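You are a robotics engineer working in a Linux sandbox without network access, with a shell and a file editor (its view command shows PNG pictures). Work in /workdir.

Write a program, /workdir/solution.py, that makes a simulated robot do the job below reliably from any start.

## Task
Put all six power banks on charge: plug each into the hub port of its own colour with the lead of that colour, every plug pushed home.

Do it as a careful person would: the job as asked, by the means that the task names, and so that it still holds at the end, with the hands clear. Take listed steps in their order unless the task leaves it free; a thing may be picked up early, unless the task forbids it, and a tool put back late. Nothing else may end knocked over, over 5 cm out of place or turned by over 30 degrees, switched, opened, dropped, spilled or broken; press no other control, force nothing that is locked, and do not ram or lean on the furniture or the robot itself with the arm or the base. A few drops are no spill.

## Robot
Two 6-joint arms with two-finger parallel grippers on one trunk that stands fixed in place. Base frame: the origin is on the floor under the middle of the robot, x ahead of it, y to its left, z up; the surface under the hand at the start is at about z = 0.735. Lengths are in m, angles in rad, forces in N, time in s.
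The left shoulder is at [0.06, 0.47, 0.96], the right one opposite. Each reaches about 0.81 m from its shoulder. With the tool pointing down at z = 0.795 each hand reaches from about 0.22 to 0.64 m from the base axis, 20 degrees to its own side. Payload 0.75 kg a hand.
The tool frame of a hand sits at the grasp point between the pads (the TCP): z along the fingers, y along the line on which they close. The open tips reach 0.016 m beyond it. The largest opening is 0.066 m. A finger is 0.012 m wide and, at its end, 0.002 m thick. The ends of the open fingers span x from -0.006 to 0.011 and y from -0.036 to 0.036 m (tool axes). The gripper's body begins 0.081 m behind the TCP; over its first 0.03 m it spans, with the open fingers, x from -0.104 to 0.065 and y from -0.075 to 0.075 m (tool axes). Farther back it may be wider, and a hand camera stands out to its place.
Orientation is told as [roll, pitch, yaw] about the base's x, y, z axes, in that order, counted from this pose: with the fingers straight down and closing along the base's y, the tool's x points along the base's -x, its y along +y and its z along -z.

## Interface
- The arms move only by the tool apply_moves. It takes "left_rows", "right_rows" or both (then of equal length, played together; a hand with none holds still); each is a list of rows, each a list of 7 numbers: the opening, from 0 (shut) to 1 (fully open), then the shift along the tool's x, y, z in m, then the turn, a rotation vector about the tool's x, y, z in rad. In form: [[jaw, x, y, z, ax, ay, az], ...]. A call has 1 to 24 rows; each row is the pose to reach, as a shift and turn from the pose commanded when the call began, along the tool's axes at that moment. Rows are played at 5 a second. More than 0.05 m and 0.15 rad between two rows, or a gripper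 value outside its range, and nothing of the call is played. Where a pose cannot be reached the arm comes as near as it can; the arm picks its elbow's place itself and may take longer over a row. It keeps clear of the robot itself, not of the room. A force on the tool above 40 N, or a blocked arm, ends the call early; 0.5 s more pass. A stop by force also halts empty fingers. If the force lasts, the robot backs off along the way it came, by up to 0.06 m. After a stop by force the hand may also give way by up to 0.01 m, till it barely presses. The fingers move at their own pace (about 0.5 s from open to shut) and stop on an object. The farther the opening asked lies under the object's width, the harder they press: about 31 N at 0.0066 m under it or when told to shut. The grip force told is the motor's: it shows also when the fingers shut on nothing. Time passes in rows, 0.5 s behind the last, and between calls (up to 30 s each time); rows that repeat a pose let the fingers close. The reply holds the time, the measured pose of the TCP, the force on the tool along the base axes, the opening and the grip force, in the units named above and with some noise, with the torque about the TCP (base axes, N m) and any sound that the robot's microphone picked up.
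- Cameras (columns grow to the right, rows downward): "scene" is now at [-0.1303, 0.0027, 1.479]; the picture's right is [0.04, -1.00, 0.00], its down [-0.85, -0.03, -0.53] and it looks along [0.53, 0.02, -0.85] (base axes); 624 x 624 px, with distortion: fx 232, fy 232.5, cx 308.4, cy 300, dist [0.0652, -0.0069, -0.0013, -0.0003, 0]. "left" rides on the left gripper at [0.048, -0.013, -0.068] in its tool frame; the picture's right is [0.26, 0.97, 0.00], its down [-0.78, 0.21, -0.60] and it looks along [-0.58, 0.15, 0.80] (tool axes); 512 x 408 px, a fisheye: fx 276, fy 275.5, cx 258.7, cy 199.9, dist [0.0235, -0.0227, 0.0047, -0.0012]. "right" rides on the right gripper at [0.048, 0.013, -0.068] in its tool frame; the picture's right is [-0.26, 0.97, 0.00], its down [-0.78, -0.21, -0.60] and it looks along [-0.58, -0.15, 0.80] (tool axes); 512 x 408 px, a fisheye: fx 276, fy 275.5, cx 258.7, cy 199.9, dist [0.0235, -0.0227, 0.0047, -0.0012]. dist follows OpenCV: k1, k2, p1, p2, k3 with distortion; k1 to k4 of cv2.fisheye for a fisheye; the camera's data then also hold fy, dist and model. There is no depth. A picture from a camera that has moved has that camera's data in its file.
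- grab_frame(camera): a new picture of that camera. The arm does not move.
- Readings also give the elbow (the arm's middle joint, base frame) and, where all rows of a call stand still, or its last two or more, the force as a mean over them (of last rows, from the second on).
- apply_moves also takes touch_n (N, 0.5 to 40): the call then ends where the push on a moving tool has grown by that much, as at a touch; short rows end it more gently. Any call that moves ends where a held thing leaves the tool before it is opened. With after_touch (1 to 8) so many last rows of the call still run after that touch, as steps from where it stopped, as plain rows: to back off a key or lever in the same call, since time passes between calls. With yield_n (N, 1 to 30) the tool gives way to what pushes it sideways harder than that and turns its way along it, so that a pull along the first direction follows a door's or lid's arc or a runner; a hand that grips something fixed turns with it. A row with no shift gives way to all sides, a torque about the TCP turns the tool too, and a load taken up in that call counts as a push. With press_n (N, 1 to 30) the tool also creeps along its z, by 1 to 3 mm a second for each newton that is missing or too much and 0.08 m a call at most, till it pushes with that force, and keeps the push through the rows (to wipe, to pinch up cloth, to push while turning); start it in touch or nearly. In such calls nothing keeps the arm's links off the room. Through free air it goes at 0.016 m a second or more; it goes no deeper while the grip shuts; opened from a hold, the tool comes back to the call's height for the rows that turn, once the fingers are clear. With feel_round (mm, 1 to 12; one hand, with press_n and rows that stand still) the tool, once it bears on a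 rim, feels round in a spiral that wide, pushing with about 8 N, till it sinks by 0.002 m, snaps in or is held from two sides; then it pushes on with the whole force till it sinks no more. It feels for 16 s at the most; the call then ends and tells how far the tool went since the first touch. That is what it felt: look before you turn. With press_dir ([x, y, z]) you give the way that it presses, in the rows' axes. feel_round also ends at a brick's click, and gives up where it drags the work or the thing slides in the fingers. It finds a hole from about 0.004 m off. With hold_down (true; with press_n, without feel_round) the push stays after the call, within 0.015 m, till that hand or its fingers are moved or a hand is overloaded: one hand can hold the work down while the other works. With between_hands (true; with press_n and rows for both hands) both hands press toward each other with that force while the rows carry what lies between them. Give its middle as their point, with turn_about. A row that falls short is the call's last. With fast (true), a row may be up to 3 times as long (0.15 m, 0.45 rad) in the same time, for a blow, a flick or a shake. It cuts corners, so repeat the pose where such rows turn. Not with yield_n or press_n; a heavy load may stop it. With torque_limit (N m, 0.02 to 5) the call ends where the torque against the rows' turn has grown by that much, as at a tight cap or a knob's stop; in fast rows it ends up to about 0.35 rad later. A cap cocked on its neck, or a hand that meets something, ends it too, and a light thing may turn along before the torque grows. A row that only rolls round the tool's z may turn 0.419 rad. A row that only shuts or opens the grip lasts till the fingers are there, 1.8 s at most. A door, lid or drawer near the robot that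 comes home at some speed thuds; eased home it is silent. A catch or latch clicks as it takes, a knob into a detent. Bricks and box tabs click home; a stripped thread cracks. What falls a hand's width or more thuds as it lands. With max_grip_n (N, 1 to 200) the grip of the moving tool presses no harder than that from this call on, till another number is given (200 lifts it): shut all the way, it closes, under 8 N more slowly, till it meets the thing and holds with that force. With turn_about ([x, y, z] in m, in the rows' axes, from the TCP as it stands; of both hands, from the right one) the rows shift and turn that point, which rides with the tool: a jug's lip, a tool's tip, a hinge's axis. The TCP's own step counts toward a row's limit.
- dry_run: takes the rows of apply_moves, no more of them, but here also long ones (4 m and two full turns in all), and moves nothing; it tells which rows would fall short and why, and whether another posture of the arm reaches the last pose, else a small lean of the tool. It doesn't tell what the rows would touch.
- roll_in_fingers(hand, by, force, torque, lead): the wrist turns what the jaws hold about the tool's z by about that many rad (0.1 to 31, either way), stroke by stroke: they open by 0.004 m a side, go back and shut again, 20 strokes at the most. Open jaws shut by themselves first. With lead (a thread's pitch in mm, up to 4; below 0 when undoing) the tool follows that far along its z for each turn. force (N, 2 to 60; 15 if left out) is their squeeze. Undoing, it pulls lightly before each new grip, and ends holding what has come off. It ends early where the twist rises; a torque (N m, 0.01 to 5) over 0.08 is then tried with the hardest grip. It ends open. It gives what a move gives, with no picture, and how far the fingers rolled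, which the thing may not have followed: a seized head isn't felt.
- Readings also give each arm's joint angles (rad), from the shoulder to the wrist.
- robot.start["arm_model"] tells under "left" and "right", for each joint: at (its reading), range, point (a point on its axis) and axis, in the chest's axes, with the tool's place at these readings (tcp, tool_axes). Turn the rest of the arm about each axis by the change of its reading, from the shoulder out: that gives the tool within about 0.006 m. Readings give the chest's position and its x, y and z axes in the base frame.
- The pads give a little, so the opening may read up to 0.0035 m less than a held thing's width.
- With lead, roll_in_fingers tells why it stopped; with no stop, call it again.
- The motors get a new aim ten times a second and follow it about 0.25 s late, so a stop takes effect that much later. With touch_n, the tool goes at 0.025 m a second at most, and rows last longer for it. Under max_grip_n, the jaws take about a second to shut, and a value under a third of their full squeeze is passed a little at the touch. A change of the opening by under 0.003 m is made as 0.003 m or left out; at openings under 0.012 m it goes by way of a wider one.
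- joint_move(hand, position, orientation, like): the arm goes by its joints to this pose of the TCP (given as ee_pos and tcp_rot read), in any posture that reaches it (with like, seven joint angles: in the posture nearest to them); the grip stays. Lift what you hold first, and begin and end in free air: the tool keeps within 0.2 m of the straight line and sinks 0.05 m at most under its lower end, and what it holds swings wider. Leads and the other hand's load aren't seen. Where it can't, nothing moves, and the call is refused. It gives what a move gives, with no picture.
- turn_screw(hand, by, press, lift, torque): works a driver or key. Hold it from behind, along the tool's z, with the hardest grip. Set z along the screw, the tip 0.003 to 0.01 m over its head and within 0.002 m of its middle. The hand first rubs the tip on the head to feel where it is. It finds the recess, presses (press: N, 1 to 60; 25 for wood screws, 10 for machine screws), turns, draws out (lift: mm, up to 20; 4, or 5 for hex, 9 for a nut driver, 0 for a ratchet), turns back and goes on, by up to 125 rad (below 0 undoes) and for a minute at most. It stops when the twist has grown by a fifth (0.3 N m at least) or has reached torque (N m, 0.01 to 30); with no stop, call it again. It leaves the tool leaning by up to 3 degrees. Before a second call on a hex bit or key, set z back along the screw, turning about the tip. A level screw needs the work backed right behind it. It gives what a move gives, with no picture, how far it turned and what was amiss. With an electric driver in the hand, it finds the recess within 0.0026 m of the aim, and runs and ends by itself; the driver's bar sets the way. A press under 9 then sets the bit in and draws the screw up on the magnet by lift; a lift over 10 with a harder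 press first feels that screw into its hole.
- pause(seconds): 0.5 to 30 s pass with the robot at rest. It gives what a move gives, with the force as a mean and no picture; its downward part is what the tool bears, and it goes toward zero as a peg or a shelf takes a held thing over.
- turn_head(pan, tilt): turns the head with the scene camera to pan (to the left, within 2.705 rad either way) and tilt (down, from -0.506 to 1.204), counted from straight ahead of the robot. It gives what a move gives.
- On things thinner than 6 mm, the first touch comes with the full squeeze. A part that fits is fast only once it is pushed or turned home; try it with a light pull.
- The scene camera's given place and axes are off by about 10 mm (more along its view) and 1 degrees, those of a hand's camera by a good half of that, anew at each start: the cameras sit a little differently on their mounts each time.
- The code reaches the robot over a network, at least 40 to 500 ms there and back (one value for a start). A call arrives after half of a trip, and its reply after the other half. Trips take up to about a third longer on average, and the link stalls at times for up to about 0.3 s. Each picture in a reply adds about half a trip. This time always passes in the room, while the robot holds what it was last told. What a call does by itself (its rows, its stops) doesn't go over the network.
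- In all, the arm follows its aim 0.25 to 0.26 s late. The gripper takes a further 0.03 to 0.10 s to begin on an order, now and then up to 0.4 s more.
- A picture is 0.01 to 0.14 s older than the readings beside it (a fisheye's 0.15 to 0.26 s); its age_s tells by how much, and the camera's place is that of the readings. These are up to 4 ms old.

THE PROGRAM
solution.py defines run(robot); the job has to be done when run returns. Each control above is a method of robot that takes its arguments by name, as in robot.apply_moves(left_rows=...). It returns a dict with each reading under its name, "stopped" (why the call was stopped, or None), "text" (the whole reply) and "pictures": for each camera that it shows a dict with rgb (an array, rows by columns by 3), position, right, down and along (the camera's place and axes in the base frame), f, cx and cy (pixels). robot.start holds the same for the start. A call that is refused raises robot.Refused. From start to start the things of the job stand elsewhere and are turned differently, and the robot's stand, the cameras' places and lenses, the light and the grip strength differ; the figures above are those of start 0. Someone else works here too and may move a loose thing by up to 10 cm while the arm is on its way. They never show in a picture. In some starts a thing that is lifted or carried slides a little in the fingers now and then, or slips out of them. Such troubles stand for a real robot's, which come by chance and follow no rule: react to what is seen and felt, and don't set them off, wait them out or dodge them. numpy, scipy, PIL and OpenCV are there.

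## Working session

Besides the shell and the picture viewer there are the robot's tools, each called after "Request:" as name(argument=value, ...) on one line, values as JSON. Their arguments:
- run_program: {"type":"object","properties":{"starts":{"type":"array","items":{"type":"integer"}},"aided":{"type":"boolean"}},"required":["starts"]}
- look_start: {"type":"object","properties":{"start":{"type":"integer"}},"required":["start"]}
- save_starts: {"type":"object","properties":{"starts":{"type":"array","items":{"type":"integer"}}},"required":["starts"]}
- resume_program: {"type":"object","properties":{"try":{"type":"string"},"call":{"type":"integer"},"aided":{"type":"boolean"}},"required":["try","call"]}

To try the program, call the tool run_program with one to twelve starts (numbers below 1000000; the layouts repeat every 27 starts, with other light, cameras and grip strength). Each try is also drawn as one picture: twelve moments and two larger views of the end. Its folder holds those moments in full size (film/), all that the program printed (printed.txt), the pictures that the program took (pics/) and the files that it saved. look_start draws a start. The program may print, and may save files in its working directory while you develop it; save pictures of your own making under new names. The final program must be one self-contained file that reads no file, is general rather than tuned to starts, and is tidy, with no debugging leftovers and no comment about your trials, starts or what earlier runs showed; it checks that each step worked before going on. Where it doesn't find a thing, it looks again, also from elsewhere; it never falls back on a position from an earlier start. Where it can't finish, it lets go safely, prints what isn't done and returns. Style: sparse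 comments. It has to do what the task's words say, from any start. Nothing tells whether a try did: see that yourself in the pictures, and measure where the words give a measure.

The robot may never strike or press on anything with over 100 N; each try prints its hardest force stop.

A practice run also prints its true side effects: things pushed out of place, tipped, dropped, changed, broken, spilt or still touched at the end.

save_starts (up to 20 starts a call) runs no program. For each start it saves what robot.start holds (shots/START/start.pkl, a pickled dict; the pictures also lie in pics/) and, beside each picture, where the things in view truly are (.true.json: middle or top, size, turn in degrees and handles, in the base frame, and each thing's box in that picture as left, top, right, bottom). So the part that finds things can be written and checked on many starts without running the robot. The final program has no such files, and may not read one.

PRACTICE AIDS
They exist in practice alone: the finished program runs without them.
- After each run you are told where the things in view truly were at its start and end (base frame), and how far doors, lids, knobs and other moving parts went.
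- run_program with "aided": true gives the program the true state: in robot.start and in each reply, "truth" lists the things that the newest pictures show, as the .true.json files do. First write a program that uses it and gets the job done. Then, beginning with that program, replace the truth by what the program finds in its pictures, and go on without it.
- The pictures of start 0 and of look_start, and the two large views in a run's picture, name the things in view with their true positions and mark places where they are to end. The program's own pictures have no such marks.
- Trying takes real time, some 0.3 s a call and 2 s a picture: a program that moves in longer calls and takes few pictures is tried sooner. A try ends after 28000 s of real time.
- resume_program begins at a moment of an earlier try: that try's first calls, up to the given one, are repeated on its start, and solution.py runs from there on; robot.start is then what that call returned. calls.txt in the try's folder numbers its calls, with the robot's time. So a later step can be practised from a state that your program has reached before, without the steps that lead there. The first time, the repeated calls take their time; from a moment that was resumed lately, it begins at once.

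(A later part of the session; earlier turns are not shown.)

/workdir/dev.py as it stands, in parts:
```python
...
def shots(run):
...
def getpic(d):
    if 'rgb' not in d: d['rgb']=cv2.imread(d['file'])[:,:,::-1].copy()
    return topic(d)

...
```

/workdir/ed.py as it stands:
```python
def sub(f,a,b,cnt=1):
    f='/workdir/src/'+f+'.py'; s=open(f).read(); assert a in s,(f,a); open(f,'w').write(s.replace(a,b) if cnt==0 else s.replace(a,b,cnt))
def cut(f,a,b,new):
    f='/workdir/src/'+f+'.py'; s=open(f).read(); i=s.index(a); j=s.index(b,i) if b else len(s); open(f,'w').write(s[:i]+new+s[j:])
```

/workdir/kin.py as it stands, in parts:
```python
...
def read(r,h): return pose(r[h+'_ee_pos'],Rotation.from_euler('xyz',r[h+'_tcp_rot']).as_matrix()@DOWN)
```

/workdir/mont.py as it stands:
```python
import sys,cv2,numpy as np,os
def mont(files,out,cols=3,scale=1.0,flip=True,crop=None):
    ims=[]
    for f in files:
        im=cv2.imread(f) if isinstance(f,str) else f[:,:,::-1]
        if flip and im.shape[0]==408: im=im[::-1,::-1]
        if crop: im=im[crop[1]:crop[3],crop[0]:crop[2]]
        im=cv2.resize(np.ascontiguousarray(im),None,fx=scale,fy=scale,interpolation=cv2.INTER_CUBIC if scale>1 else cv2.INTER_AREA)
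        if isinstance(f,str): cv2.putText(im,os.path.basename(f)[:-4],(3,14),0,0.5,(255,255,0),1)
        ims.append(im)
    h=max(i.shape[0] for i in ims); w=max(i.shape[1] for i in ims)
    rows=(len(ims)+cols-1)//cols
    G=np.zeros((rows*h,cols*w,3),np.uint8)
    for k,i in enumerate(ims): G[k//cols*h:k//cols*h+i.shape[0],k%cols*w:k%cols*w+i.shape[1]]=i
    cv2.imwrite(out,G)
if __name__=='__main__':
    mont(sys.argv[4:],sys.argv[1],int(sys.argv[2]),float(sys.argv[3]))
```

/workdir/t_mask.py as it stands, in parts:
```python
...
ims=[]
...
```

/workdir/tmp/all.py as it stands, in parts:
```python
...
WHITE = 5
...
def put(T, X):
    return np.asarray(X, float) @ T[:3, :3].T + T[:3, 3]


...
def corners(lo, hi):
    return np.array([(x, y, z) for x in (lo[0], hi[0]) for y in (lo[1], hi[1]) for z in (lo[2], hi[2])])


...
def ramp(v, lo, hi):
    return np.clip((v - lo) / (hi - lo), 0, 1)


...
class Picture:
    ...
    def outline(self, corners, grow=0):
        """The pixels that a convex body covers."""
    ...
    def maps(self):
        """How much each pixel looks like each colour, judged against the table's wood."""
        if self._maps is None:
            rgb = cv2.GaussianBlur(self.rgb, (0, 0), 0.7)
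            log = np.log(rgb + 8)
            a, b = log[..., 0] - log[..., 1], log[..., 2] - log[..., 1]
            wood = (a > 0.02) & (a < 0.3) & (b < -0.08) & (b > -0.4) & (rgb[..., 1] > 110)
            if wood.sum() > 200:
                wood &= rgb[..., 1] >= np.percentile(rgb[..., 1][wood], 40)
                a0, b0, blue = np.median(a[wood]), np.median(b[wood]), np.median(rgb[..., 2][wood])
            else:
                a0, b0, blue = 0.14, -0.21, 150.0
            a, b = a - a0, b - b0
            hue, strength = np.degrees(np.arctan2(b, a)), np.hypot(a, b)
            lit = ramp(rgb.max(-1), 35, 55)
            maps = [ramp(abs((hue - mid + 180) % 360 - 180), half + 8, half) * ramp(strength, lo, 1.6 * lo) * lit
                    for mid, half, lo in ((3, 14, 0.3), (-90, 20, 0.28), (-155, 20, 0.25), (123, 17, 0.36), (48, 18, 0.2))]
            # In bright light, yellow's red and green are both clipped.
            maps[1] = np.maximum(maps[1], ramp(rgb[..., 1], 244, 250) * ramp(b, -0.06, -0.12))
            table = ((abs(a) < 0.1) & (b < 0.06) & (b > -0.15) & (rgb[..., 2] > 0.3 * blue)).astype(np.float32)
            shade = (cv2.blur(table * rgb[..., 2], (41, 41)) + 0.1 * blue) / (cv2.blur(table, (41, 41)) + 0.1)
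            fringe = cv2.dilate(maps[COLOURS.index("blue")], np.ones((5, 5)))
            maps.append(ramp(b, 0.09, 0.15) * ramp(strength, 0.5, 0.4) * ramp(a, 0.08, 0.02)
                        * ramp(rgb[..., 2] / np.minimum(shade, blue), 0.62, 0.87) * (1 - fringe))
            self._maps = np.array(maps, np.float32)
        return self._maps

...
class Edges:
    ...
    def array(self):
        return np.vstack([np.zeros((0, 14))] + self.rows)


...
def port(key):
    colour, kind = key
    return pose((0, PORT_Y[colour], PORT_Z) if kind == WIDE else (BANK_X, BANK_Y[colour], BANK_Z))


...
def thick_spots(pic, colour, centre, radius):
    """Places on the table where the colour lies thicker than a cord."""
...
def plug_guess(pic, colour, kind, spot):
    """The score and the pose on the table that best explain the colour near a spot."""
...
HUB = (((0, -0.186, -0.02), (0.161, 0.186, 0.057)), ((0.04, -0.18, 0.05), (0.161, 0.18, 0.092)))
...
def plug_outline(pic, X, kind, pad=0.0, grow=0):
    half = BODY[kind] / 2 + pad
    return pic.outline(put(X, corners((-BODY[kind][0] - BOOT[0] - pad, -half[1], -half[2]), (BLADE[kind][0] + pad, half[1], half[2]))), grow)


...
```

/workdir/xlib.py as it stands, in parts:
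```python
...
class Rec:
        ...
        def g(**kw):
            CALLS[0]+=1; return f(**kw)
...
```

```bash
cd /workdir; cat src/b_fit.py src/c_ucord.py; cat t_w5.py | head -50; cat t_gl3.py | head -40
```

```text
# ---------------------------------------------------------------- fitting models to pictures

class Edges:
    """Points on a model's edges: place, way along, way out, and the colour mix that drops outward (zero: any)."""

    def __init__(self):
        self.rows = []

    def add(self, a, b, count, out, tint=(0, 0, 0), group=0, part=0):
        a, b = np.asarray(a, float), np.asarray(b, float)
        rows = np.tile([*a, *((b - a) / norm(b - a)), *out, *tint, group, part], (count, 1))
        rows[:, :3] += np.outer((np.arange(count) + 0.5) / count, b - a)
        self.rows.append(rows)

    def add_box(self, eye, lo, hi, radius, spacing, tint, group, part=0, lit=False):
        """The outline of a box with rounded edges; if `lit`, only its top face shows the tint."""
        lo, hi = np.add(lo, radius), np.subtract(hi, radius)
        for k, along in enumerate(np.eye(3)):
            i, j = (k + 1) % 3, (k + 2) % 3
            for a, b in ((-1, -1), (-1, 1), (1, -1), (1, 1)):
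                p, corner = lo.copy(), np.zeros(3)
                p[i], p[j], corner[i], corner[j] = (hi if a > 0 else lo)[i], (hi if b > 0 else lo)[j], a, b
                ray = eye - p
                facing = corner * ray > radius
                out = np.zeros(3)
                out[i], out[j] = -ray[j], ray[i]
                out /= norm(out)
                ends, count = np.array([p, p + (hi[k] - lo[k]) * along]), max(2, round((hi[k] - lo[k]) / spacing))
                if facing.sum() == 1:
                    out *= np.sign(out @ corner)
                    if not lit or facing[2] and corner[2] > 0:
                        self.add(*ends + radius * out, count, out, tint, group, part)
                    elif abs(out) @ (~facing * (hi - lo)) > 0.003:
                        self.add(*ends + radius * out, count, out, (0, 0, 0), group, part)
                elif lit and facing.sum() == 2 and corner[2] > 0:
                    self.add(*ends + radius * corner / 2 ** 0.5, count, -out * np.sign(out[2]), tint, group, part)

    def array(self):
        return np.vstack([np.zeros((0, 14))] + self.rows)


def find_edges(pic, uv, normal, tint, reach):
    s = np.arange(-reach - 2, reach + 2.01, 0.5)
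    q = (uv[:, None] + s[None, :, None] * normal[:, None]).astype(np.float32)
    slope = -2 * gaussian_filter1d(cv2.remap(pic.rgb, q[..., 0], q[..., 1], cv2.INTER_CUBIC), 1.3, axis=1, order=1, mode="nearest")
    f = np.where(tint.any(1)[:, None], (slope * tint[:, None]).sum(-1), np.linalg.norm(slope, axis=-1) / 1.5)
    a, b, c = f[:, 3:-5], f[:, 4:-4], f[:, 5:-3]
    rank = np.where((b >= a) & (b > c), np.maximum(b, 0) ** 0.7 * np.exp(-0.6 * (s[4:-4] / reach) ** 2), 0)
    i, k = np.arange(len(uv)), rank.argmax(1)
    a, b, c = a[i, k], b[i, k], c[i, k]
    found = rank[i, k] > 0
    return s[k + 4] + found * 0.25 * (a - c) / np.minimum(a - 2 * b + c, -1e-6), found * ramp(b, 2.0, 8.0)


class Fit:
    """Moves a model from the pose X, by a twist about `pivot` with the spread `sigma`, till its edges lie on the pictures'.

    views: (picture, camera pose, function giving the visible edges for the model's pose in the camera).
    slack: (part, direction, spread) for parts that may shift by themselves.  Each group of edges may grow a little.
    """

    def __init__(self, views, X, pivot, sigma, reaches, start=None, slack=(), groups=0, grow=0.3):
        n = 6 + len(slack)
        sigma = np.r_[sigma, [s[2] for s in slack], [grow] * groups]
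        x = np.zeros(len(sigma))
        if start is not None:
            x[:6] = untwist(inv(pivot) @ start @ inv(X) @ pivot)
        placed = lambda x: pivot @ twist(x) @ inv(pivot) @ X
        self.share, self.count = 0.0, 0
        good = ()
        for reach in reaches:
            J, r, w = [], [], []
            for pic, cam, edges_of in views:
                M = inv(cam) @ placed(x)
                E = edges_of(M)
                ways = np.array([np.outer(E[:, 13] == part, way) for part, way, _ in slack]).reshape(len(slack), len(E), 3)
                P = put(M, E[:, :3] + np.tensordot(x[6:n], ways, 1))
                seen = pic.sees(pic.project(P), 3)
                if not seen.any():
                    continue
                E, P, ways = E[seen], P[seen], ways[:, seen]
                uv = pic.project(P)
                D = np.stack([(pic.project(P + 1e-5 * e) - uv) / 1e-5 for e in np.eye(3)], -1)
                t = np.einsum("nij,nj->ni", D, E[:, 3:6] @ M[:3, :3].T)
                normal = t[:, ::-1] * (1, -1) / np.linalg.norm(t, axis=1, keepdims=True)
                g = np.einsum("ni,nij->nj", normal, D)
                side = np.where((g * (E[:, 6:9] @ M[:3, :3].T)).sum(1) < 0, -1.0, 1.0)[:, None]
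                normal, g = normal * side, g * side
                grown = E[:, 12:13] == np.arange(1, groups + 1)
                shift, weight = find_edges(pic, uv + normal * (grown @ x[n:])[:, None], normal, E[:, 9:12], reach)
                F = inv(cam) @ pivot
                arm = P - put(F, x[:3])
                J.append(np.hstack([g @ F[:3, :3], np.cross(arm, g) @ F[:3, :3], np.einsum("knj,nj->nk", ways, g @ M[:3, :3]), grown]))
                r.append(shift)
                w.append(weight)
            if not J:
                break
            J, r, w = np.vstack(J), np.concatenate(r), np.concatenate(w)
            step, scale = np.zeros(len(x)), max(0.3 * reach, 0.4)
            for k in range(8):
                W = w / (1 + ((r - J @ step) / (scale * (1 + 3 * 0.4 ** k))) ** 2) ** 2 / (1.5 * scale) ** 2
                H = J.T @ (W[:, None] * J) + np.diag(sigma ** -2.0)
                step = np.linalg.solve(H, J.T @ (W * r) - x / sigma ** 2)
            x = x + step
            good = (abs(r - J @ step) < 0.8) & (w > 0.3)
            self.count, self.share = int(good.sum()), float(good.mean())
        self.pose, self.slack = placed(x), x[6:n]
        self.merit = self.count - 0.5 * (len(good) - self.count) - 0.5 * norm(x / sigma) ** 2


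def twists(x):
    T = np.tile(np.eye(4), (len(x), 1, 1))
    T[:, :3, :3], T[:, :3, 3] = Rotation.from_rotvec(x[:, 3:]).as_matrix(), x[:, :3]
    return T


def search(score, X, pivot, sigma, stages, tries=1200):
    """The pose near X that scores best: a seeded random search that narrows in stages."""
    rng = np.random.default_rng(1)
    x = rng.normal(size=(4 * tries, 6)) * sigma
    x[0] = 0
    for k, stage in enumerate(stages):
        T = pivot @ twists(x) @ (inv(pivot) @ X)
        value = score(T, stage) - 0.002 * ((x / sigma) ** 2).sum(1)
        top = np.argsort(-value)[:tries // 20]
        best = T[top[0]], value[top[0]]
        elite = x[top]
        jitter = (elite[rng.integers(len(top), size=tries)] - elite[rng.integers(len(top), size=tries)]) * rng.uniform(0, 0.7, (tries, 1))
        x = elite[(len(top) * rng.random(tries) ** 2).astype(int)] + jitter + rng.normal(size=(tries, 6)) * sigma * 0.2 * 0.7 ** k
        x[:len(top)] = elite
    return best


def put_all(T, X):
    return np.einsum("kij,nj->kni", T[:, :3, :3], X, optimize=True) + T[:, None, :3, 3]


# ---------------------------------------------------------------- the cords

CORD = 0.26
CORD_Z = TABLE + 0.002
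LINK = 0.005


def boot_end(X, kind):
    return put(X, -(BODY[kind][0] + BOOT[0]) * EX)


def follow_cord(pics, colour, starts, ways, length, edge):
    """The line of a cord, one point a link, from one of the starts on as far as the pictures agree on it; from one picture it is level."""
    rng, gains, solid = np.random.default_rng(1), [], len(pics) > 1
    for pic in pics:
        own = cv2.GaussianBlur(pic.maps[colour], (0, 0), 1.2 + solid)
        broad = cv2.erode(pic.maps[colour], np.ones((15, 15)))
        covered = cv2.dilate(np.delete(pic.maps, colour, 0).max(0), np.ones((3, 3)))
        gains.append(np.maximum(np.minimum(own / 0.8, 1) - 0.5 * cv2.dilate(broad, np.ones((15, 15))), 0.3 * covered))
    ways = np.resize(ways, (480, 3))
    paths, score = (np.resize(starts, (480, 3)) + rng.normal(size=(480, 3)) * (0.003, 0.003, 0.002 * solid))[:, None], np.zeros(480)
    best = (0.0, paths[0])
    for _ in range(int(length / LINK)):
        parent = np.arange(6000) % len(paths)
        bend = rng.normal(size=(len(parent), 3)) * (0.17, 0.17, 0.1 * solid)
        way = ways[parent] + bend
        way /= np.linalg.norm(way, axis=1, keepdims=True)
        tip = paths[parent, -1] + LINK * way
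        tip[:, 2] = np.where(tip[:, 0] > edge - 0.005, np.maximum(tip[:, 2], CORD_Z), tip[:, 2])
        shown = np.array([np.where(pic.sees(uv), pic.lookup(gain, uv), np.nan) for pic, gain in zip(pics, gains) for uv in [pic.pixels(tip)]])
        count, votes = np.isfinite(shown).sum(0), np.sqrt(shown)
        spared = 0.8 * (count > 2)
        mean = (np.nansum(votes, 0) - spared * np.nan_to_num(votes, nan=1).min(0)) / np.maximum(count - spared, 1)
        match = mean ** 4 * (1 - way[:, 2] ** 2)
        lifted = 0.1 * ramp(tip[:, 2] - CORD_Z, 0, 0.01) + ramp(tip[:, 2] - TABLE, 0.09, 0.2)
        value = score[parent] + (match - 0.2) * np.minimum(count / (1 + solid), 1) ** 2 - 0.03 - 1.2 * (bend ** 2).sum(1) - lifted
        order = np.argsort(-value)
        keep = order[np.sort(np.unique(np.rint(tip[order] / 0.0015), axis=0, return_index=True)[1])[:500]]
        paths, score = np.concatenate([paths[parent[keep]], tip[keep, None]], 1), value[keep]
        ways = (paths[:, -1] - paths[:, -2]) / LINK
        if score[0] > best[0]:
            best = (score[0], paths[0])
    return best[1]


def lead_line(pic, colour, plugs, edge):
    """The line of a cord on the table, from one of the plugs (pose, kind) on, and whether it reaches the other."""
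    ends, lines = [np.r_[boot_end(*plug)[:2], CORD_Z] for plug in plugs], []
    for k, (X, _) in enumerate(plugs):
        line = follow_cord([pic], colour, [ends[k]], [-X[:3, 0] * (1, 1, 0)], CORD + 0.05, edge)
        gaps = np.linalg.norm(line[48:59] - ends[k - 1], axis=1)
        if len(plugs) == 2 and len(gaps) and gaps.min() < 0.012:
            return line[:49 + gaps.argmin()], True
        lines.append(line[:round(CORD / LINK) + 2])
    return max(lines, key=len), False


def middle(line):
    return max(len(line), round(CORD / LINK)) // 2


def across(line):
    sideways = np.cross(np.gradient(line, axis=0), EZ)
    return sideways / (np.linalg.norm(sideways, axis=1, keepdims=True) + 1e-9)


def lying_on(pic, colour, line, others):
    """The one of the other colours that hides a stretch of the cord, if any."""
    fine = np.concatenate([np.linspace(a, b, 5, endpoint=False) for a, b in zip(line, line[1:])])
    uv = pic.pixels(fine[:, None] + np.linspace(-0.004, 0.004, 17)[:, None] * across(fine)[:, None])
    shown = pic.lookup(pic.maps, uv).sum(-1) * pic.sees(uv).all(-1)
    usual = np.median(shown[colour])
    hides = {other: ((shown[colour] < 0.45 * usual) & (shown[other] > 0.5 * usual)).sum() for other in others}
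    return max((other for other in others if hides[other] > 1), key=hides.get, default=None)


def cord_crowding(pics, line):
    """For each point of a cord, a cost for what else lies where the fingers would go, and for not being seen."""
    beside = line[:, None] + np.r_[-0.014:-0.0055:0.001, 0.006:0.0145:0.001][:, None] * across(line)[:, None]
    busy = np.mean([pic.lookup(pic.clutter(), pic.pixels(beside)).mean(1) + 0.1 * ~pic.sees(pic.pixels(line)) for pic in pics], 0)
    return 8 * gaussian_filter1d(busy, 1.5)
from t_ov import *
import re,time
ims=[]
for f in sorted(glob.glob('runs/024_*')):
    S=shots(f[5:]); key=None
    for l in open(f+'/printed.txt'):
        m=re.search(r'PLAN (\w+) (\w+).*from \[([^\]]*)\] \[([^\]]*)\]',l)
        if m: key=(COLOURS.index(m[2]),int(m[1]=='narrow')); L=pose(np.array(m[3].split(),float)*1e-3,rot(np.array(m[4].split(),float)*DEG))
        m=re.search(r'\[(\d+)\] mid (\S+) \d+ \[([^\]]*)\] \[([^\]]*)\]',l)
        if m and float(m[2])<0.88:
            d=S[int(m[1])]; p=getpic(d); X=d['S']@L
            for k in d['home']|d['offered']: p.hidden|=plug_outline(p,d['S']@port(k),k[1],0.004)
            t=time.time(); fit=refind_plug(p,key,X)
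            print(f[9:],m[1],name(key),m[2],'-> %.2f %d'%(fit.share,fit.count),'roll %.0f pitch %.0f z %.1f'%(np.arcsin(fit.pose[2,1])/DEG,np.arcsin(fit.pose[2,0])/DEG,fit.pose[2,3]*1e3),'%.1fs'%(time.time()-t))
            if float(m[2])<0.84: ims.append(zoom(d,p,[fit],p.pixels(put(fit.pose,(-0.014,0,0))),56,3))
mont(ims[:16],'tmp/a.png',4,1,flip=False)
from dev import *
rows=[]
for run in sorted(glob.glob('runs/039_*')+glob.glob('runs/040_*')):
    S=shots(run[5:])
    for n,d in S.items():
        if 'line' in d and len(d['line'])>48:
            p=getpic(d); L=d['line']; m=middle(L); u=p.pixels(L[[0,m,-1]]); 
            rows.append((u[1,1],u[0,1],u[2,1],cord_crowding([p],L)[m-2:m+3].min(),np.arcsin(d['tool'][0,2]),L.mean(0)[0]-d['tool'][0,3])); d.pop('rgb')
R=np.array(rows); print(len(R)); 
for k,nm in enumerate(('bend v','plug v','plug v','crowd','tilt','dx')): print(nm,np.percentile(R[:,k],[2,10,25,50,75,90,98]))
for lo,hi in ((-99,0),(0,5),(5,10),(10,15),(15,20),(20,30),(30,400)):
    s=(R[:,0]>=lo)&(R[:,0]<hi); print(lo,hi,s.sum(),np.median(R[s,3]),(R[s,3]>0.6).mean())
```

```bash
cd /workdir; cat > t_w6.py <<'E'
from dev import *
S=shots(sys.argv[1]); ims=[]
for n in map(int,sys.argv[2:]):
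    d=S[n]; p=getpic(d); m=p.maps[WHITE]
    ims.append(np.ascontiguousarray(d['rgb'][::-1,::-1])); ims.append(np.ascontiguousarray((np.dstack([m]*3)*255).astype(np.uint8)[::-1,::-1]))
mont(ims,'tmp/a.png',4,0.7,flip=False)
E
python3 t_w6.py 050_start157 607 637 700 706 718 685
```

```text
(no output)
```

View /workdir/tmp/a.png

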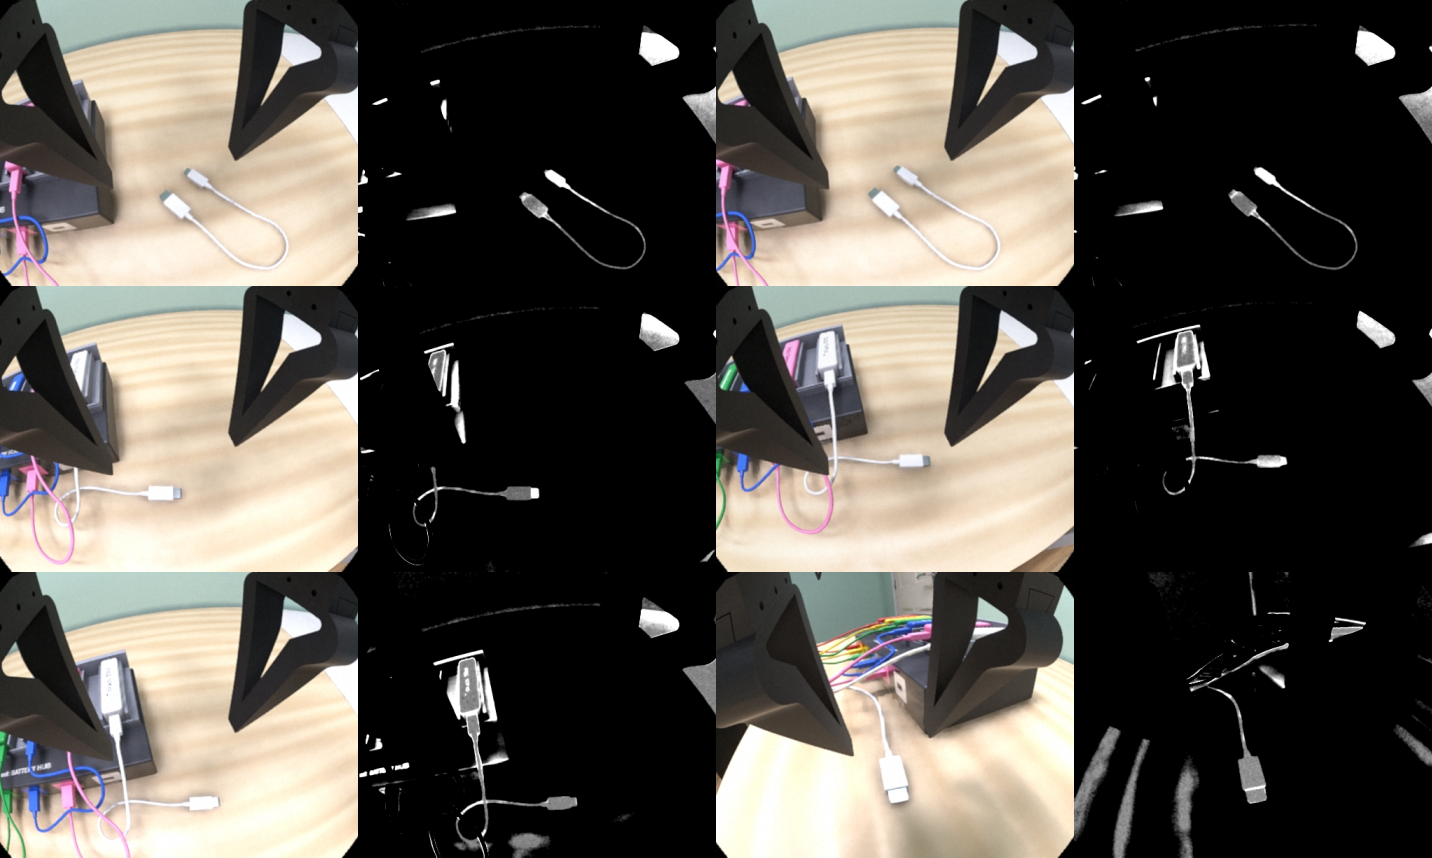

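```bash
cd /workdir; cat > t_w7.py <<'E'
from dev import *
def ref(p):
    rgb = cv2.GaussianBlur(p.rgb, (0, 0), 0.7)
    log = np.log(rgb + 8)
    a, b = log[..., 0] - log[..., 1], log[..., 2] - log[..., 1]
    wood = (a > 0.02) & (a < 0.3) & (b < -0.08) & (b > -0.4) & (rgb[..., 1] > 110)
    n=wood.mean()
    wood &= rgb[..., 1] >= np.percentile(rgb[..., 1][wood], 40)
    return np.median(a[wood]), np.median(b[wood]), np.median(rgb[..., 2][wood]), n, (rgb[...,2]>250).mean()
rows=[]
for run in sorted(glob.glob('runs/04[789]_*')+glob.glob('runs/050_*')):
    S=shots(run[5:])
    for hand in ('left','right'):
        L=[d for d in S.values() if d['tag']=='glance' and d['hand']==hand]
        L=L[::max(1,len(L)//6)]
        R=np.array([ref(getpic(d)) for d in L])
        rows.append((np.median(R[:,1]),run[5:],hand,np.median(R,0),R[:,1].max()))
for r in sorted(rows,key=lambda r:-r[0]): print(r[1],r[2],r[3],'%.3f'%r[4])
E
python3 t_w7.py | awk 'NR<=25 || NR%8==0'
```

```text
050_start157 left [  0.077  -0.12  183.456   0.413   0.   ] -0.116
050_start157 right [  0.079  -0.12  201.051   0.47    0.026] -0.108
049_start143 right [  0.087  -0.124 173.726   0.494   0.004] -0.118
048_start129 right [  0.103  -0.128 152.151   0.508   0.   ] -0.125
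050_start156 right [  0.065  -0.13  186.561   0.485   0.012] -0.130
048_start129 left [  0.113  -0.131 156.543   0.43    0.   ] -0.128
048_start119 left [  0.066  -0.137 167.551   0.511   0.   ] -0.134
048_start130 left [  0.075  -0.14  166.428   0.444   0.   ] -0.135
048_start119 right [  0.101  -0.142 173.416   0.464   0.003] -0.138
049_start147 left [  0.075  -0.149 163.026   0.403   0.   ] -0.143
049_start147 right [  0.102  -0.152 173.63    0.503   0.   ] -0.139
050_start153 left [  0.091  -0.155 158.625   0.42    0.   ] -0.150
048_start135 left [  0.1    -0.156 165.763   0.431   0.   ] -0.152
048_start135 right [  0.1    -0.158 188.77    0.469   0.006] -0.155
048_start130 right [  0.087  -0.158 134.403   0.487   0.   ] -0.153
047_start105 right [  0.115  -0.16  156.274   0.468   0.   ] -0.156
047_start105 left [  0.133  -0.16  138.228   0.548   0.   ] -0.158
050_start156 left [  0.113  -0.164 168.156   0.471   0.   ] -0.155
049_start149 left [  0.123  -0.172 152.926   0.521   0.   ] -0.170
049_start139 left [  0.079  -0.173 177.816   0.438   0.   ] -0.168
048_start131 right [  0.074  -0.174 188.768   0.439   0.003] -0.161
049_start145 right [  0.113  -0.175 152.791   0.46    0.   ] -0.171
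047_start67 left [  0.128  -0.176 176.453   0.469   0.   ] -0.173
050_start155 right [  0.122  -0.176 151.131   0.472   0.   ] -0.169
050_start155 left [  0.13   -0.18  130.261   0.447   0.   ] -0.176
050_start151 right [  0.145  -0.188 174.841   0.475   0.006] -0.181
049_start141 left [  0.152  -0.197 139.906   0.397   0.   ] -0.191
047_start114 left [  0.11   -0.205 143.061   0.471   0.   ] -0.198
050_start171 left [  0.153  -0.218 145.932   0.458   0.   ] -0.212
047_start132 left [  0.148  -0.227 143.781   0.51    0.   ] -0.224
049_start148 left [  0.14   -0.238 137.244   0.44    0.   ] -0.236
050_start158 right [  0.185  -0.249 150.729   0.495   0.   ] -0.248
050_start158 left [  0.248  -0.31  132.908   0.481   0.   ] -0.306
```

```bash
cd /workdir; cp -r src tmp/src_050; python3 - <<'E'
from ed import *
sub('a_base','''            wood = (a > 0.02) & (a < 0.3) & (b < -0.08) & (b > -0.4) & (rgb[..., 1] > 110)''','''            wood = (a > 0.01) & (a < 0.38) & (b < -0.05) & (b > -0.48) & (rgb[..., 1] > 110)''')
sub('a_base','''            # In bright light, yellow's red and green are both clipped.
            maps[1] = np.maximum(maps[1], ramp(rgb[..., 1], 244, 250) * ramp(b, -0.06, -0.12))
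''','''            # In bright light, yellow's red and green are both clipped, and white loses its colour cast.
            maps[1] = np.maximum(maps[1], ramp(rgb[..., 1], 244, 250) * ramp(b, -0.06, -0.12))
            pale = np.maximum(ramp(b, 0.09, 0.15), ramp(rgb[..., 2], 220, 240) * ramp(b / -b0, 0.45, 0.75))
''')
sub('a_base','''            maps.append(ramp(b, 0.09, 0.15) * ramp(strength, 0.5, 0.4) * ramp(a, 0.08, 0.02)
                        * ramp(rgb[..., 2] / np.minimum(shade, blue), 0.62, 0.87) * (1 - fringe))''','''            maps.append(pale * ramp(strength, 0.5, 0.4) * ramp(a, 0.08, 0.02) * ramp(rgb[..., 2] / np.minimum(shade, blue), 0.62, 0.87) * (1 - fringe))''')
E
python3 t_w6.py 050_start157 607 637 700 706 718 685
```

```text
(no output)
```

View /workdir/tmp/a.png

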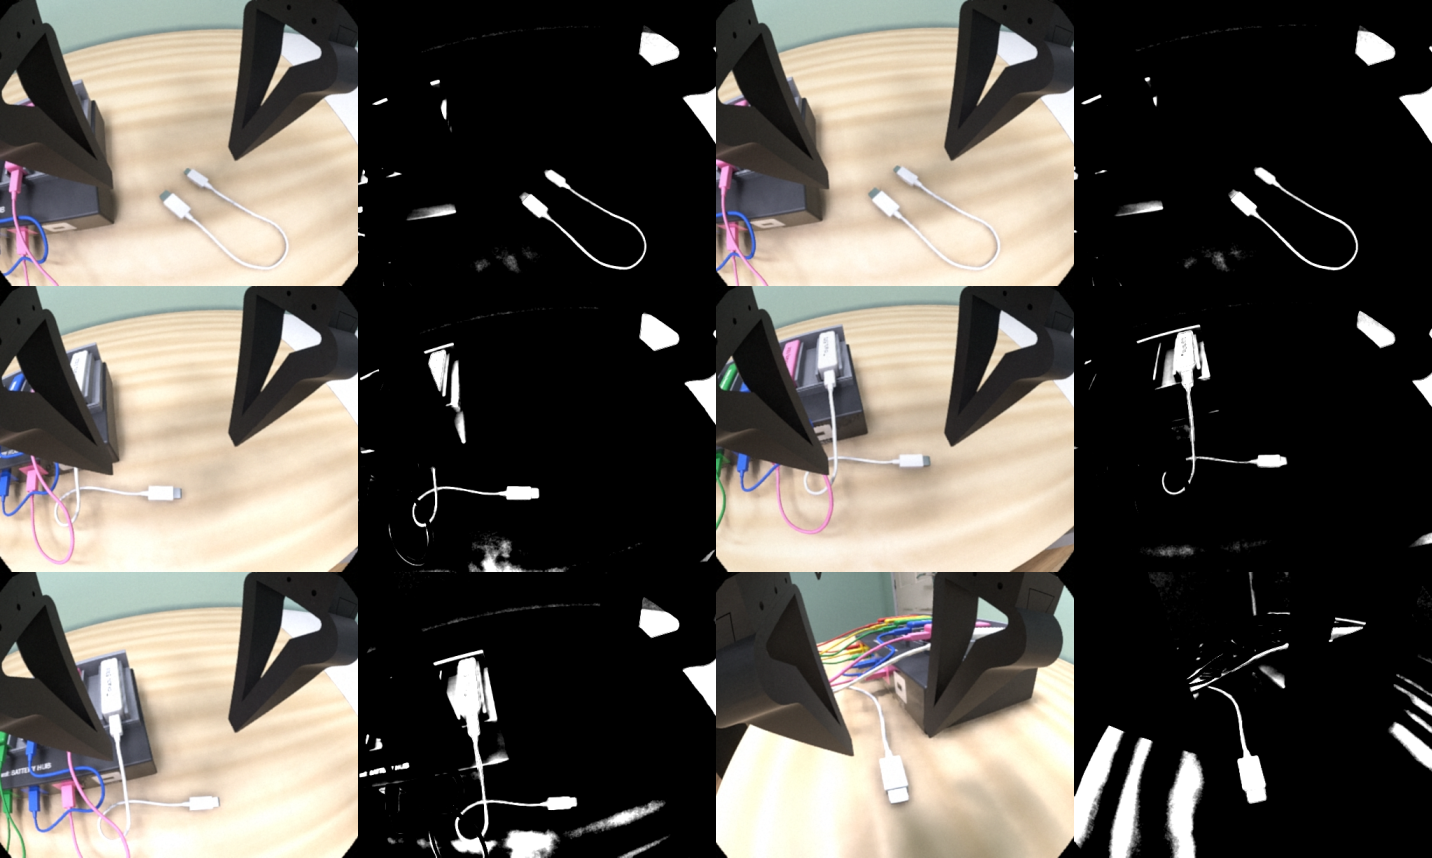

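```bash
cd /workdir; cat > t_w8.py <<'E'
import sys,glob,types
from dev import *
old=types.ModuleType('old'); exec(''.join(open(f).read() for f in sorted(glob.glob('/workdir/tmp/src_050/*.py'))),old.__dict__)
def saw(p,d,maps):
    p._maps=maps; out=[]
    for at in thick_spots(p,WHITE,d['tool'][:2,3]+(0.04,0),0.2):
        (s,X),k=max(((plug_guess(p,WHITE,k,at),k) for k in (0,1)),key=lambda g:g[0][0])
        if s>0.4: out.append('%s%.2f(%d,%d)'%('WN'[k],s,*X[:2,3]*1e3))
    return ' '.join(sorted(out))
for run in sys.argv[2:]:
    S=shots(run); print('==',run)
    L=[d for d in S.values() if d['tag']=='glance' and d['hand']=='right' and (5,0) not in d['home']]
    for d in L[::max(1,len(L)//int(sys.argv[1]))]:
        p=getpic(d)
        for box in HUB: p.hidden|=p.outline(put(d['S'],corners(np.maximum(box[0],(-1,-1,0.004)),box[1])))
        for k in d['home']: p.hidden|=plug_outline(p,d['S']@port(k),k[1],0.004)
        new=p.maps; p._maps=None; o=old.Picture.maps.fget(p)
        print(d['n'],'%-50s | %s'%(saw(p,d,o),saw(p,d,new)),' other maps differ %.4f'%(abs(new[:5]-o[:5])>0.3).mean())
E
(python3 t_w8.py 30 050_start157 > tmp/w1.txt &  python3 t_w8.py 8 049_start143 050_start156 048_start119 048_start135 050_start158 > tmp/w2.txt; wait); cat tmp/w1.txt tmp/w2.txt
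```

```text
== 050_start157
34 N0.42(486,-434) W0.41(478,-389)                    | N0.41(286,-238) N0.55(510,-421) W0.61(482,-386)  other maps differ 0.0000
44 N0.54(486,-378) N0.73(508,-415)                    | N0.52(486,-379) N0.71(508,-415)  other maps differ 0.0000
300                                                    |   other maps differ 0.0000
453 N0.42(219,-445)                                    |   other maps differ 0.0000
597 N0.85(508,-414)                                    | N0.82(508,-414) W0.77(483,-381)  other maps differ 0.0000
607 N0.43(477,-382) N0.83(507,-414)                    | N0.79(507,-414) W0.72(482,-381)  other maps differ 0.0000
617 N0.81(508,-414) W0.46(485,-380) W0.55(483,-381)    | N0.77(508,-414) W0.71(483,-381)  other maps differ 0.0000
627 N0.75(507,-414) W0.40(458,-396)                    | N0.79(507,-414) W0.78(482,-381)  other maps differ 0.0000
637 N0.81(508,-414)                                    | N0.77(507,-414) W0.76(483,-382)  other maps differ 0.0000
700 N0.40(407,-381)                                    | W0.69(411,-373)  other maps differ 0.0000
710                                                    |   other maps differ 0.0000
734                                                    | N0.73(410,-371)  other maps differ 0.0000
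758 N0.42(408,-380)                                    |   other maps differ 0.0000
768                                                    |   other maps differ 0.0000
792                                                    | W0.60(412,-373)  other maps differ 0.0000
816                                                    | W0.68(409,-373)  other maps differ 0.0000
826                                                    |   other maps differ 0.0000
850                                                    | N0.74(410,-373)  other maps differ 0.0000
874 N0.45(408,-380)                                    | N0.69(409,-371)  other maps differ 0.0000
884                                                    |   other maps differ 0.0000
908                                                    | N0.55(416,-368) W0.44(440,-359) W0.47(439,-325)  other maps differ 0.0000
932 N0.42(409,-381)                                    | W0.70(408,-373)  other maps differ 0.0000
942                                                    |   other maps differ 0.0000
966 N0.44(403,-380) N0.53(410,-371)                    | N0.72(410,-373)  other maps differ 0.0000
990 N0.40(409,-381)                                    | W0.40(257,-476) W0.72(410,-374)  other maps differ 0.0000
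1000                                                    |   other maps differ 0.0000
1024                                                    | N0.40(422,-246) N0.43(436,-333) N0.56(414,-369) W0.41(441,-361)  other maps differ 0.0000
1048 N0.45(409,-381)                                    | W0.69(408,-373)  other maps differ 0.0000
1058                                                    |   other maps differ 0.0000
1082                                                    | N0.73(410,-373)  other maps differ 0.0000
1106 W0.55(409,-374)                                    | N0.66(410,-370)  other maps differ 0.0000
1130 N0.59(410,-372)                                    | N0.62(410,-372)  other maps differ 0.0000
1154 N0.42(408,-380)                                    | N0.71(412,-369)  other maps differ 0.0000
1164                                                    |   other maps differ 0.0000
== 049_start143
36 N0.81(486,-232) W0.83(486,-191)                    | N0.81(486,-232) W0.83(486,-191)  other maps differ 0.0000
38 W0.57(303,-484)                                    | W0.57(303,-484)  other maps differ 0.0000
40 N0.53(498,-211)                                    | N0.62(498,-211)  other maps differ 0.0000
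377 N0.72(493,-216) W0.73(494,-174)                    | N0.73(493,-216) W0.73(495,-174)  other maps differ 0.0000
400 N0.44(256,-238) N0.53(492,-196)                    | N0.44(256,-238) N0.53(492,-196)  other maps differ 0.0000
443 N0.75(483,-193)                                    | N0.75(483,-193)  other maps differ 0.0000
478                                                    | N0.65(502,-213)  other maps differ 0.0000
502 N0.42(261,-282) N0.73(489,-233) W0.81(488,-192)    | N0.42(261,-282) N0.74(489,-233) W0.81(488,-192)  other maps differ 0.0000
545 N0.86(490,-224) W0.88(488,-183)                    | N0.86(490,-224) W0.88(488,-183)  other maps differ 0.0000
588 N0.89(491,-221) W0.61(487,-181) W0.78(491,-181)    | N0.89(491,-221) W0.84(491,-181)  other maps differ 0.0000
== 050_start156
36 N0.41(391,-270) W0.64(410,-234)                    | N0.59(391,-270) W0.84(410,-234)  other maps differ 0.0000
42                                                    |   other maps differ 0.0000
48                                                    |   other maps differ 0.0000
387 N0.60(411,-317) N0.60(426,-282)                    | N0.59(411,-317) N0.60(426,-282)  other maps differ 0.0000
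482 N0.50(382,-260) W0.63(409,-236)                    | N0.50(382,-260) W0.76(409,-234)  other maps differ 0.0000
521 N0.54(389,-275) W0.91(419,-249)                    | N0.53(389,-275) W0.91(419,-249)  other maps differ 0.0000
527 N0.46(208,-423) W0.82(419,-252)                    | N0.46(208,-423) W0.81(419,-252)  other maps differ 0.0000
632 N0.50(516,-293) N0.53(590,-186)                    | N0.50(516,-293) N0.53(590,-186)  other maps differ 0.0000
675 W0.78(520,-298)                                    | W0.80(520,-298)  other maps differ 0.0000
708 N0.52(193,-391) N0.55(415,-191) N0.89(382,-258)    | N0.52(193,-391) N0.89(382,-258) W0.73(420,-193)  other maps differ 0.0000
740 N0.78(381,-258) W0.80(420,-200)                    | N0.85(381,-258) W0.80(420,-200)  other maps differ 0.0000
== 048_start119
32 N0.62(381,-256) N0.68(363,-292)                    | N0.71(382,-256) N0.76(363,-292)  other maps differ 0.0000
36                                                    |   other maps differ 0.0000
40                                                    |   other maps differ 0.0000
44 N0.73(362,-293) W0.84(385,-261)                    | N0.73(362,-293) W0.84(385,-261)  other maps differ 0.0000
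175 N0.49(333,-268)                                    | N0.50(333,-269)  other maps differ 0.0000
266 N0.90(364,-294) W0.82(387,-260)                    | N0.90(364,-294) W0.82(387,-260)  other maps differ 0.0000
349 N0.77(400,-393)                                    | N0.77(400,-393)  other maps differ 0.0000
410 N0.59(400,-391)                                    | N0.59(400,-391)  other maps differ 0.0000
481                                                    |   other maps differ 0.0000
545 N0.74(404,-426) W0.85(392,-376)                    | N0.74(404,-426) W0.85(392,-376)  other maps differ 0.0000
== 048_start135
32 N0.83(448,-217) W0.90(455,-177)                    | N0.83(448,-217) W0.90(455,-177)  other maps differ 0.0000
34 N0.59(250,-475)                                    | N0.58(250,-475)  other maps differ 0.0000
36 N0.56(462,-209) N0.69(462,-170)                    | N0.56(463,-210) N0.71(461,-169)  other maps differ 0.0000
38                                                    |   other maps differ 0.0000
361 N0.59(455,-212) N0.73(458,-169)                    | N0.62(455,-211) N0.73(458,-169)  other maps differ 0.0000
386                                                    |   other maps differ 0.0000
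457                                                    |   other maps differ 0.0000
478 N0.53(444,-221) N0.71(451,-180)                    | N0.59(443,-219) W0.72(451,-180)  other maps differ 0.0000
518 N0.66(447,-219) W0.83(456,-178)                    | N0.66(447,-219) W0.83(456,-178)  other maps differ 0.0000
569 N0.93(450,-215) W0.89(458,-175)                    | N0.93(450,-215) W0.90(458,-175)  other maps differ 0.0000
571 N0.92(450,-216) W0.84(457,-175)                    | N0.92(450,-216) W0.86(458,-175)  other maps differ 0.0000
592 N0.60(188,-317) N0.93(343,-155) W0.86(349,-99)     | N0.93(343,-155) W0.89(349,-99)  other maps differ 0.0000
== 050_start158
36 N0.77(529,-365) W0.76(544,-328)                    | N0.76(529,-365) W0.75(544,-328)  other maps differ 0.0000
40 N0.56(536,-375) N0.73(551,-339)                    | N0.54(536,-375) N0.72(551,-339)  other maps differ 0.0000
44 N0.71(539,-370) W0.64(530,-321)                    | N0.71(539,-370) W0.64(530,-321)  other maps differ 0.0000
235                                                    |   other maps differ 0.0000
407                                                    |   other maps differ 0.0000
480                                                    |   other maps differ 0.0000
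547 N0.47(530,-364) W0.79(543,-327)                    | N0.47(530,-364) W0.79(543,-327)  other maps differ 0.0000
613 N0.42(194,-428) N0.92(356,-305) W0.82(380,-249)    | N0.41(194,-428) N0.91(356,-305) W0.82(380,-249)  other maps differ 0.0000
670 N0.41(223,-432) N0.91(352,-302) W0.83(384,-249)    | N0.90(352,-302) W0.82(384,-249)  other maps differ 0.0000
```

```bash
cd /workdir; python3 summ.py 050_start165 -q; python3 summ.py 050 -q | grep -E '^==|RESULT|!!' | grep -v NOTE | cut -c1-170 | grep -v 'white cord'
```

```text
== 050_start165
 !! [24] EDGE [200. 202.]
 L55T [53] FERRY red left 27 [-50 64] -0 !! [55] something is in the way of the left hand
 L54T [61] FERRY red left 28 [-50 64] -0 -7,-1 0.83 width 0.0 !! [63] missed the red cord
 L54T  !! [88] NOTE draw wide red plug 0.18 0.00 [29.4  5.8] bend [237.8 257.5 737. ]
 !! [88] NOTE draw narrow red plug 0.13 0.00 [29.8 -3.3] bend [237.8 257.5 737. ]
[88] rN c0.13 l 0.12 RELAY: m1 n.90 o.97 STEP rN
 L54T [106] FERRY red left 27 [-50 64] -0 -4,-9 0.94 width 1.9 STEP rW
 L55T [217] FERRY yellow left 27 [-65 23] -0 1,10 0.92 width 1.9 STEP yW
 L55T [328] FERRY green left 27 [-50 -33] -0 -7,-5 0.88 width 0.0 !! [330] missed the green cord
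 L54T [355] FERRY green left 27 [-50 -33] -0 -7,-5 0.88 width 0.0 !! [357] missed the green cord
 L55T  !! [382] NOTE draw wide green plug 0.29 0.00 [50.4 32.5] bend [232.3 314.4 737. ]
 !! [382] NOTE draw narrow green plug 0.20 0.00 [29.   7.8] bend [232.3 314.4 737. ]
[382] gN c0.20 l 0.0 RELAY: m1 n.89 o.90 STEP gN
 L55T [398] FERRY green left 27 [-50 -33] -0 -6,-16 0.97 width 1.5 STEP gW
 L55T [430] gW c0.00 r 0.45: m1 n.86 o.84 al7 push<9.5,0.6> al7 push<16.0,10.8>* seat(61,1.00,0.4) HOME gW
 L53T [532] FERRY blue right 26 [-50 -89] -0 1,9 0.87 width 1.7 STEP bW
 L55T [561] bW c0.00 r 0.45: m1 !! [565] NOTE sidestep 0.098 0.052 [0. 0. 0.]
 n.87 o.87 al3 push<16.0,10.8>* seat(60,1.00,0.2) HOME bW
 L53T  !! [635] NOTE white is in the lane of pink
 L56T  !! [637] NOTE draw wide white plug 1.01 0.00 [ 35.9 -27.2] bend [ 197.1 -221.2  737. ]
 !! [637] NOTE draw narrow white plug 0.69 0.00 [ 47.2 -37.1] bend [ 197.1 -221.2  737. ]
[637] wN c0.69 r 0.45 RELAY: m.92 n.91 o.83 STEP wN
 L53T  !! [653] NOTE white is in the lane of pink
 L55T [655] FERRY white right 28 [ 10 -276] -0 -6,-7 0.88 width 1.7 STEP wW
 L53T [683] FERRY pink right 26 [ -50 -160] -0 8,5 0.71 width 1.7 STEP pW
 L54T [717] pW c0.00 r 0.45: m.96 !! [721] NOTE sidestep 0.094 0.056 [0. 0. 0. 0.]
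 n.87 o.88 al4 push<18.0,9.5>* seat(60,0.98,-0.1) HOME pW
 L54F  L54F  L54F  L54F [811] FERRY white right 27 [ -50 -231] -17 -4,1 0.58 width 1.9 STEP wW
 seat(63,0.98,-0.) seat(50,0.98,-1.3) seat(64,1.00,-0.5) seat(49,0.98,0.4) seat(57,1.00,-0.1) seat(51,1.00,-0.3) seat(63,1.00,0.) seat(50,0.98,0.) seat(63,1.00,-0.1) seat(50,0.98,-0.4) seat(65,0.94,-0.1) seat(46,0.87,-0.6) CHECKED 12 949
RESULT 12 home; tries 26 missing
== 050_start150
 !! [24] EDGE [254. 250.]
RESULT 12 home; tries 22 missing
== 050_start151
 !! [24] EDGE [252. 256.]
RESULT 12 home; tries 18 missing
== 050_start152
 !! [26] EDGE [200. 192.]
 L56T [368] FERRY blue right 30 [ -50 -104] -0 -1,-5 0.83 width 0.0 !! [370] missed the blue cord
RESULT 12 home; tries 19 missing
== 050_start153
 !! [26] EDGE [298. 296.]
RESULT 12 home; tries 19 missing
== 050_start155
 !! [25] EDGE [254. 302.]
RESULT 12 home; tries 18 missing
== 050_start156
 !! [26] EDGE [248. 242.]
RESULT 12 home; tries 21 missing
== 050_start157
 !! [24] EDGE [254. 248.]
 L56T  L55T [53] FERRY yellow right 27 [-50 -52] -0 !! [56] something is in the way of the right hand
RESULT 11 home; tries 36 missing wW
== 050_start158
 !! [26] EDGE [252. 244.]
RESULT 12 home; tries 21 missing
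== 050_start164
 !! [24] EDGE [200. 198.]
 L55T [492] FERRY pink right 27 [ -35 -145] -0 -4,6 0.90 width 2.0 SHORT ['stopped in row 2 (right hand): the held thing left the tool; t !! [494] the right hand was stop
RESULT 12 home; tries 21 missing
== 050_start165
 !! [24] EDGE [200. 202.]
 L55T [53] FERRY red left 27 [-50 64] -0 !! [55] something is in the way of the left hand
 L54T [61] FERRY red left 28 [-50 64] -0 -7,-1 0.83 width 0.0 !! [63] missed the red cord
 L55T [328] FERRY green left 27 [-50 -33] -0 -7,-5 0.88 width 0.0 !! [330] missed the green cord
 L54T [355] FERRY green left 27 [-50 -33] -0 -7,-5 0.88 width 0.0 !! [357] missed the green cord
RESULT 12 home; tries 26 missing
== 050_start166
 !! [26] EDGE [200. 198.]
RESULT 12 home; tries 18 missing
== 050_start171
 !! [26] EDGE [198. 202.]
 L56T [59] FERRY yellow left 28 [-65 -52] 17 -2,7 0.70 width 0.0 !! [61] missed the yellow cord
RESULT 12 home; tries 20 missing
```

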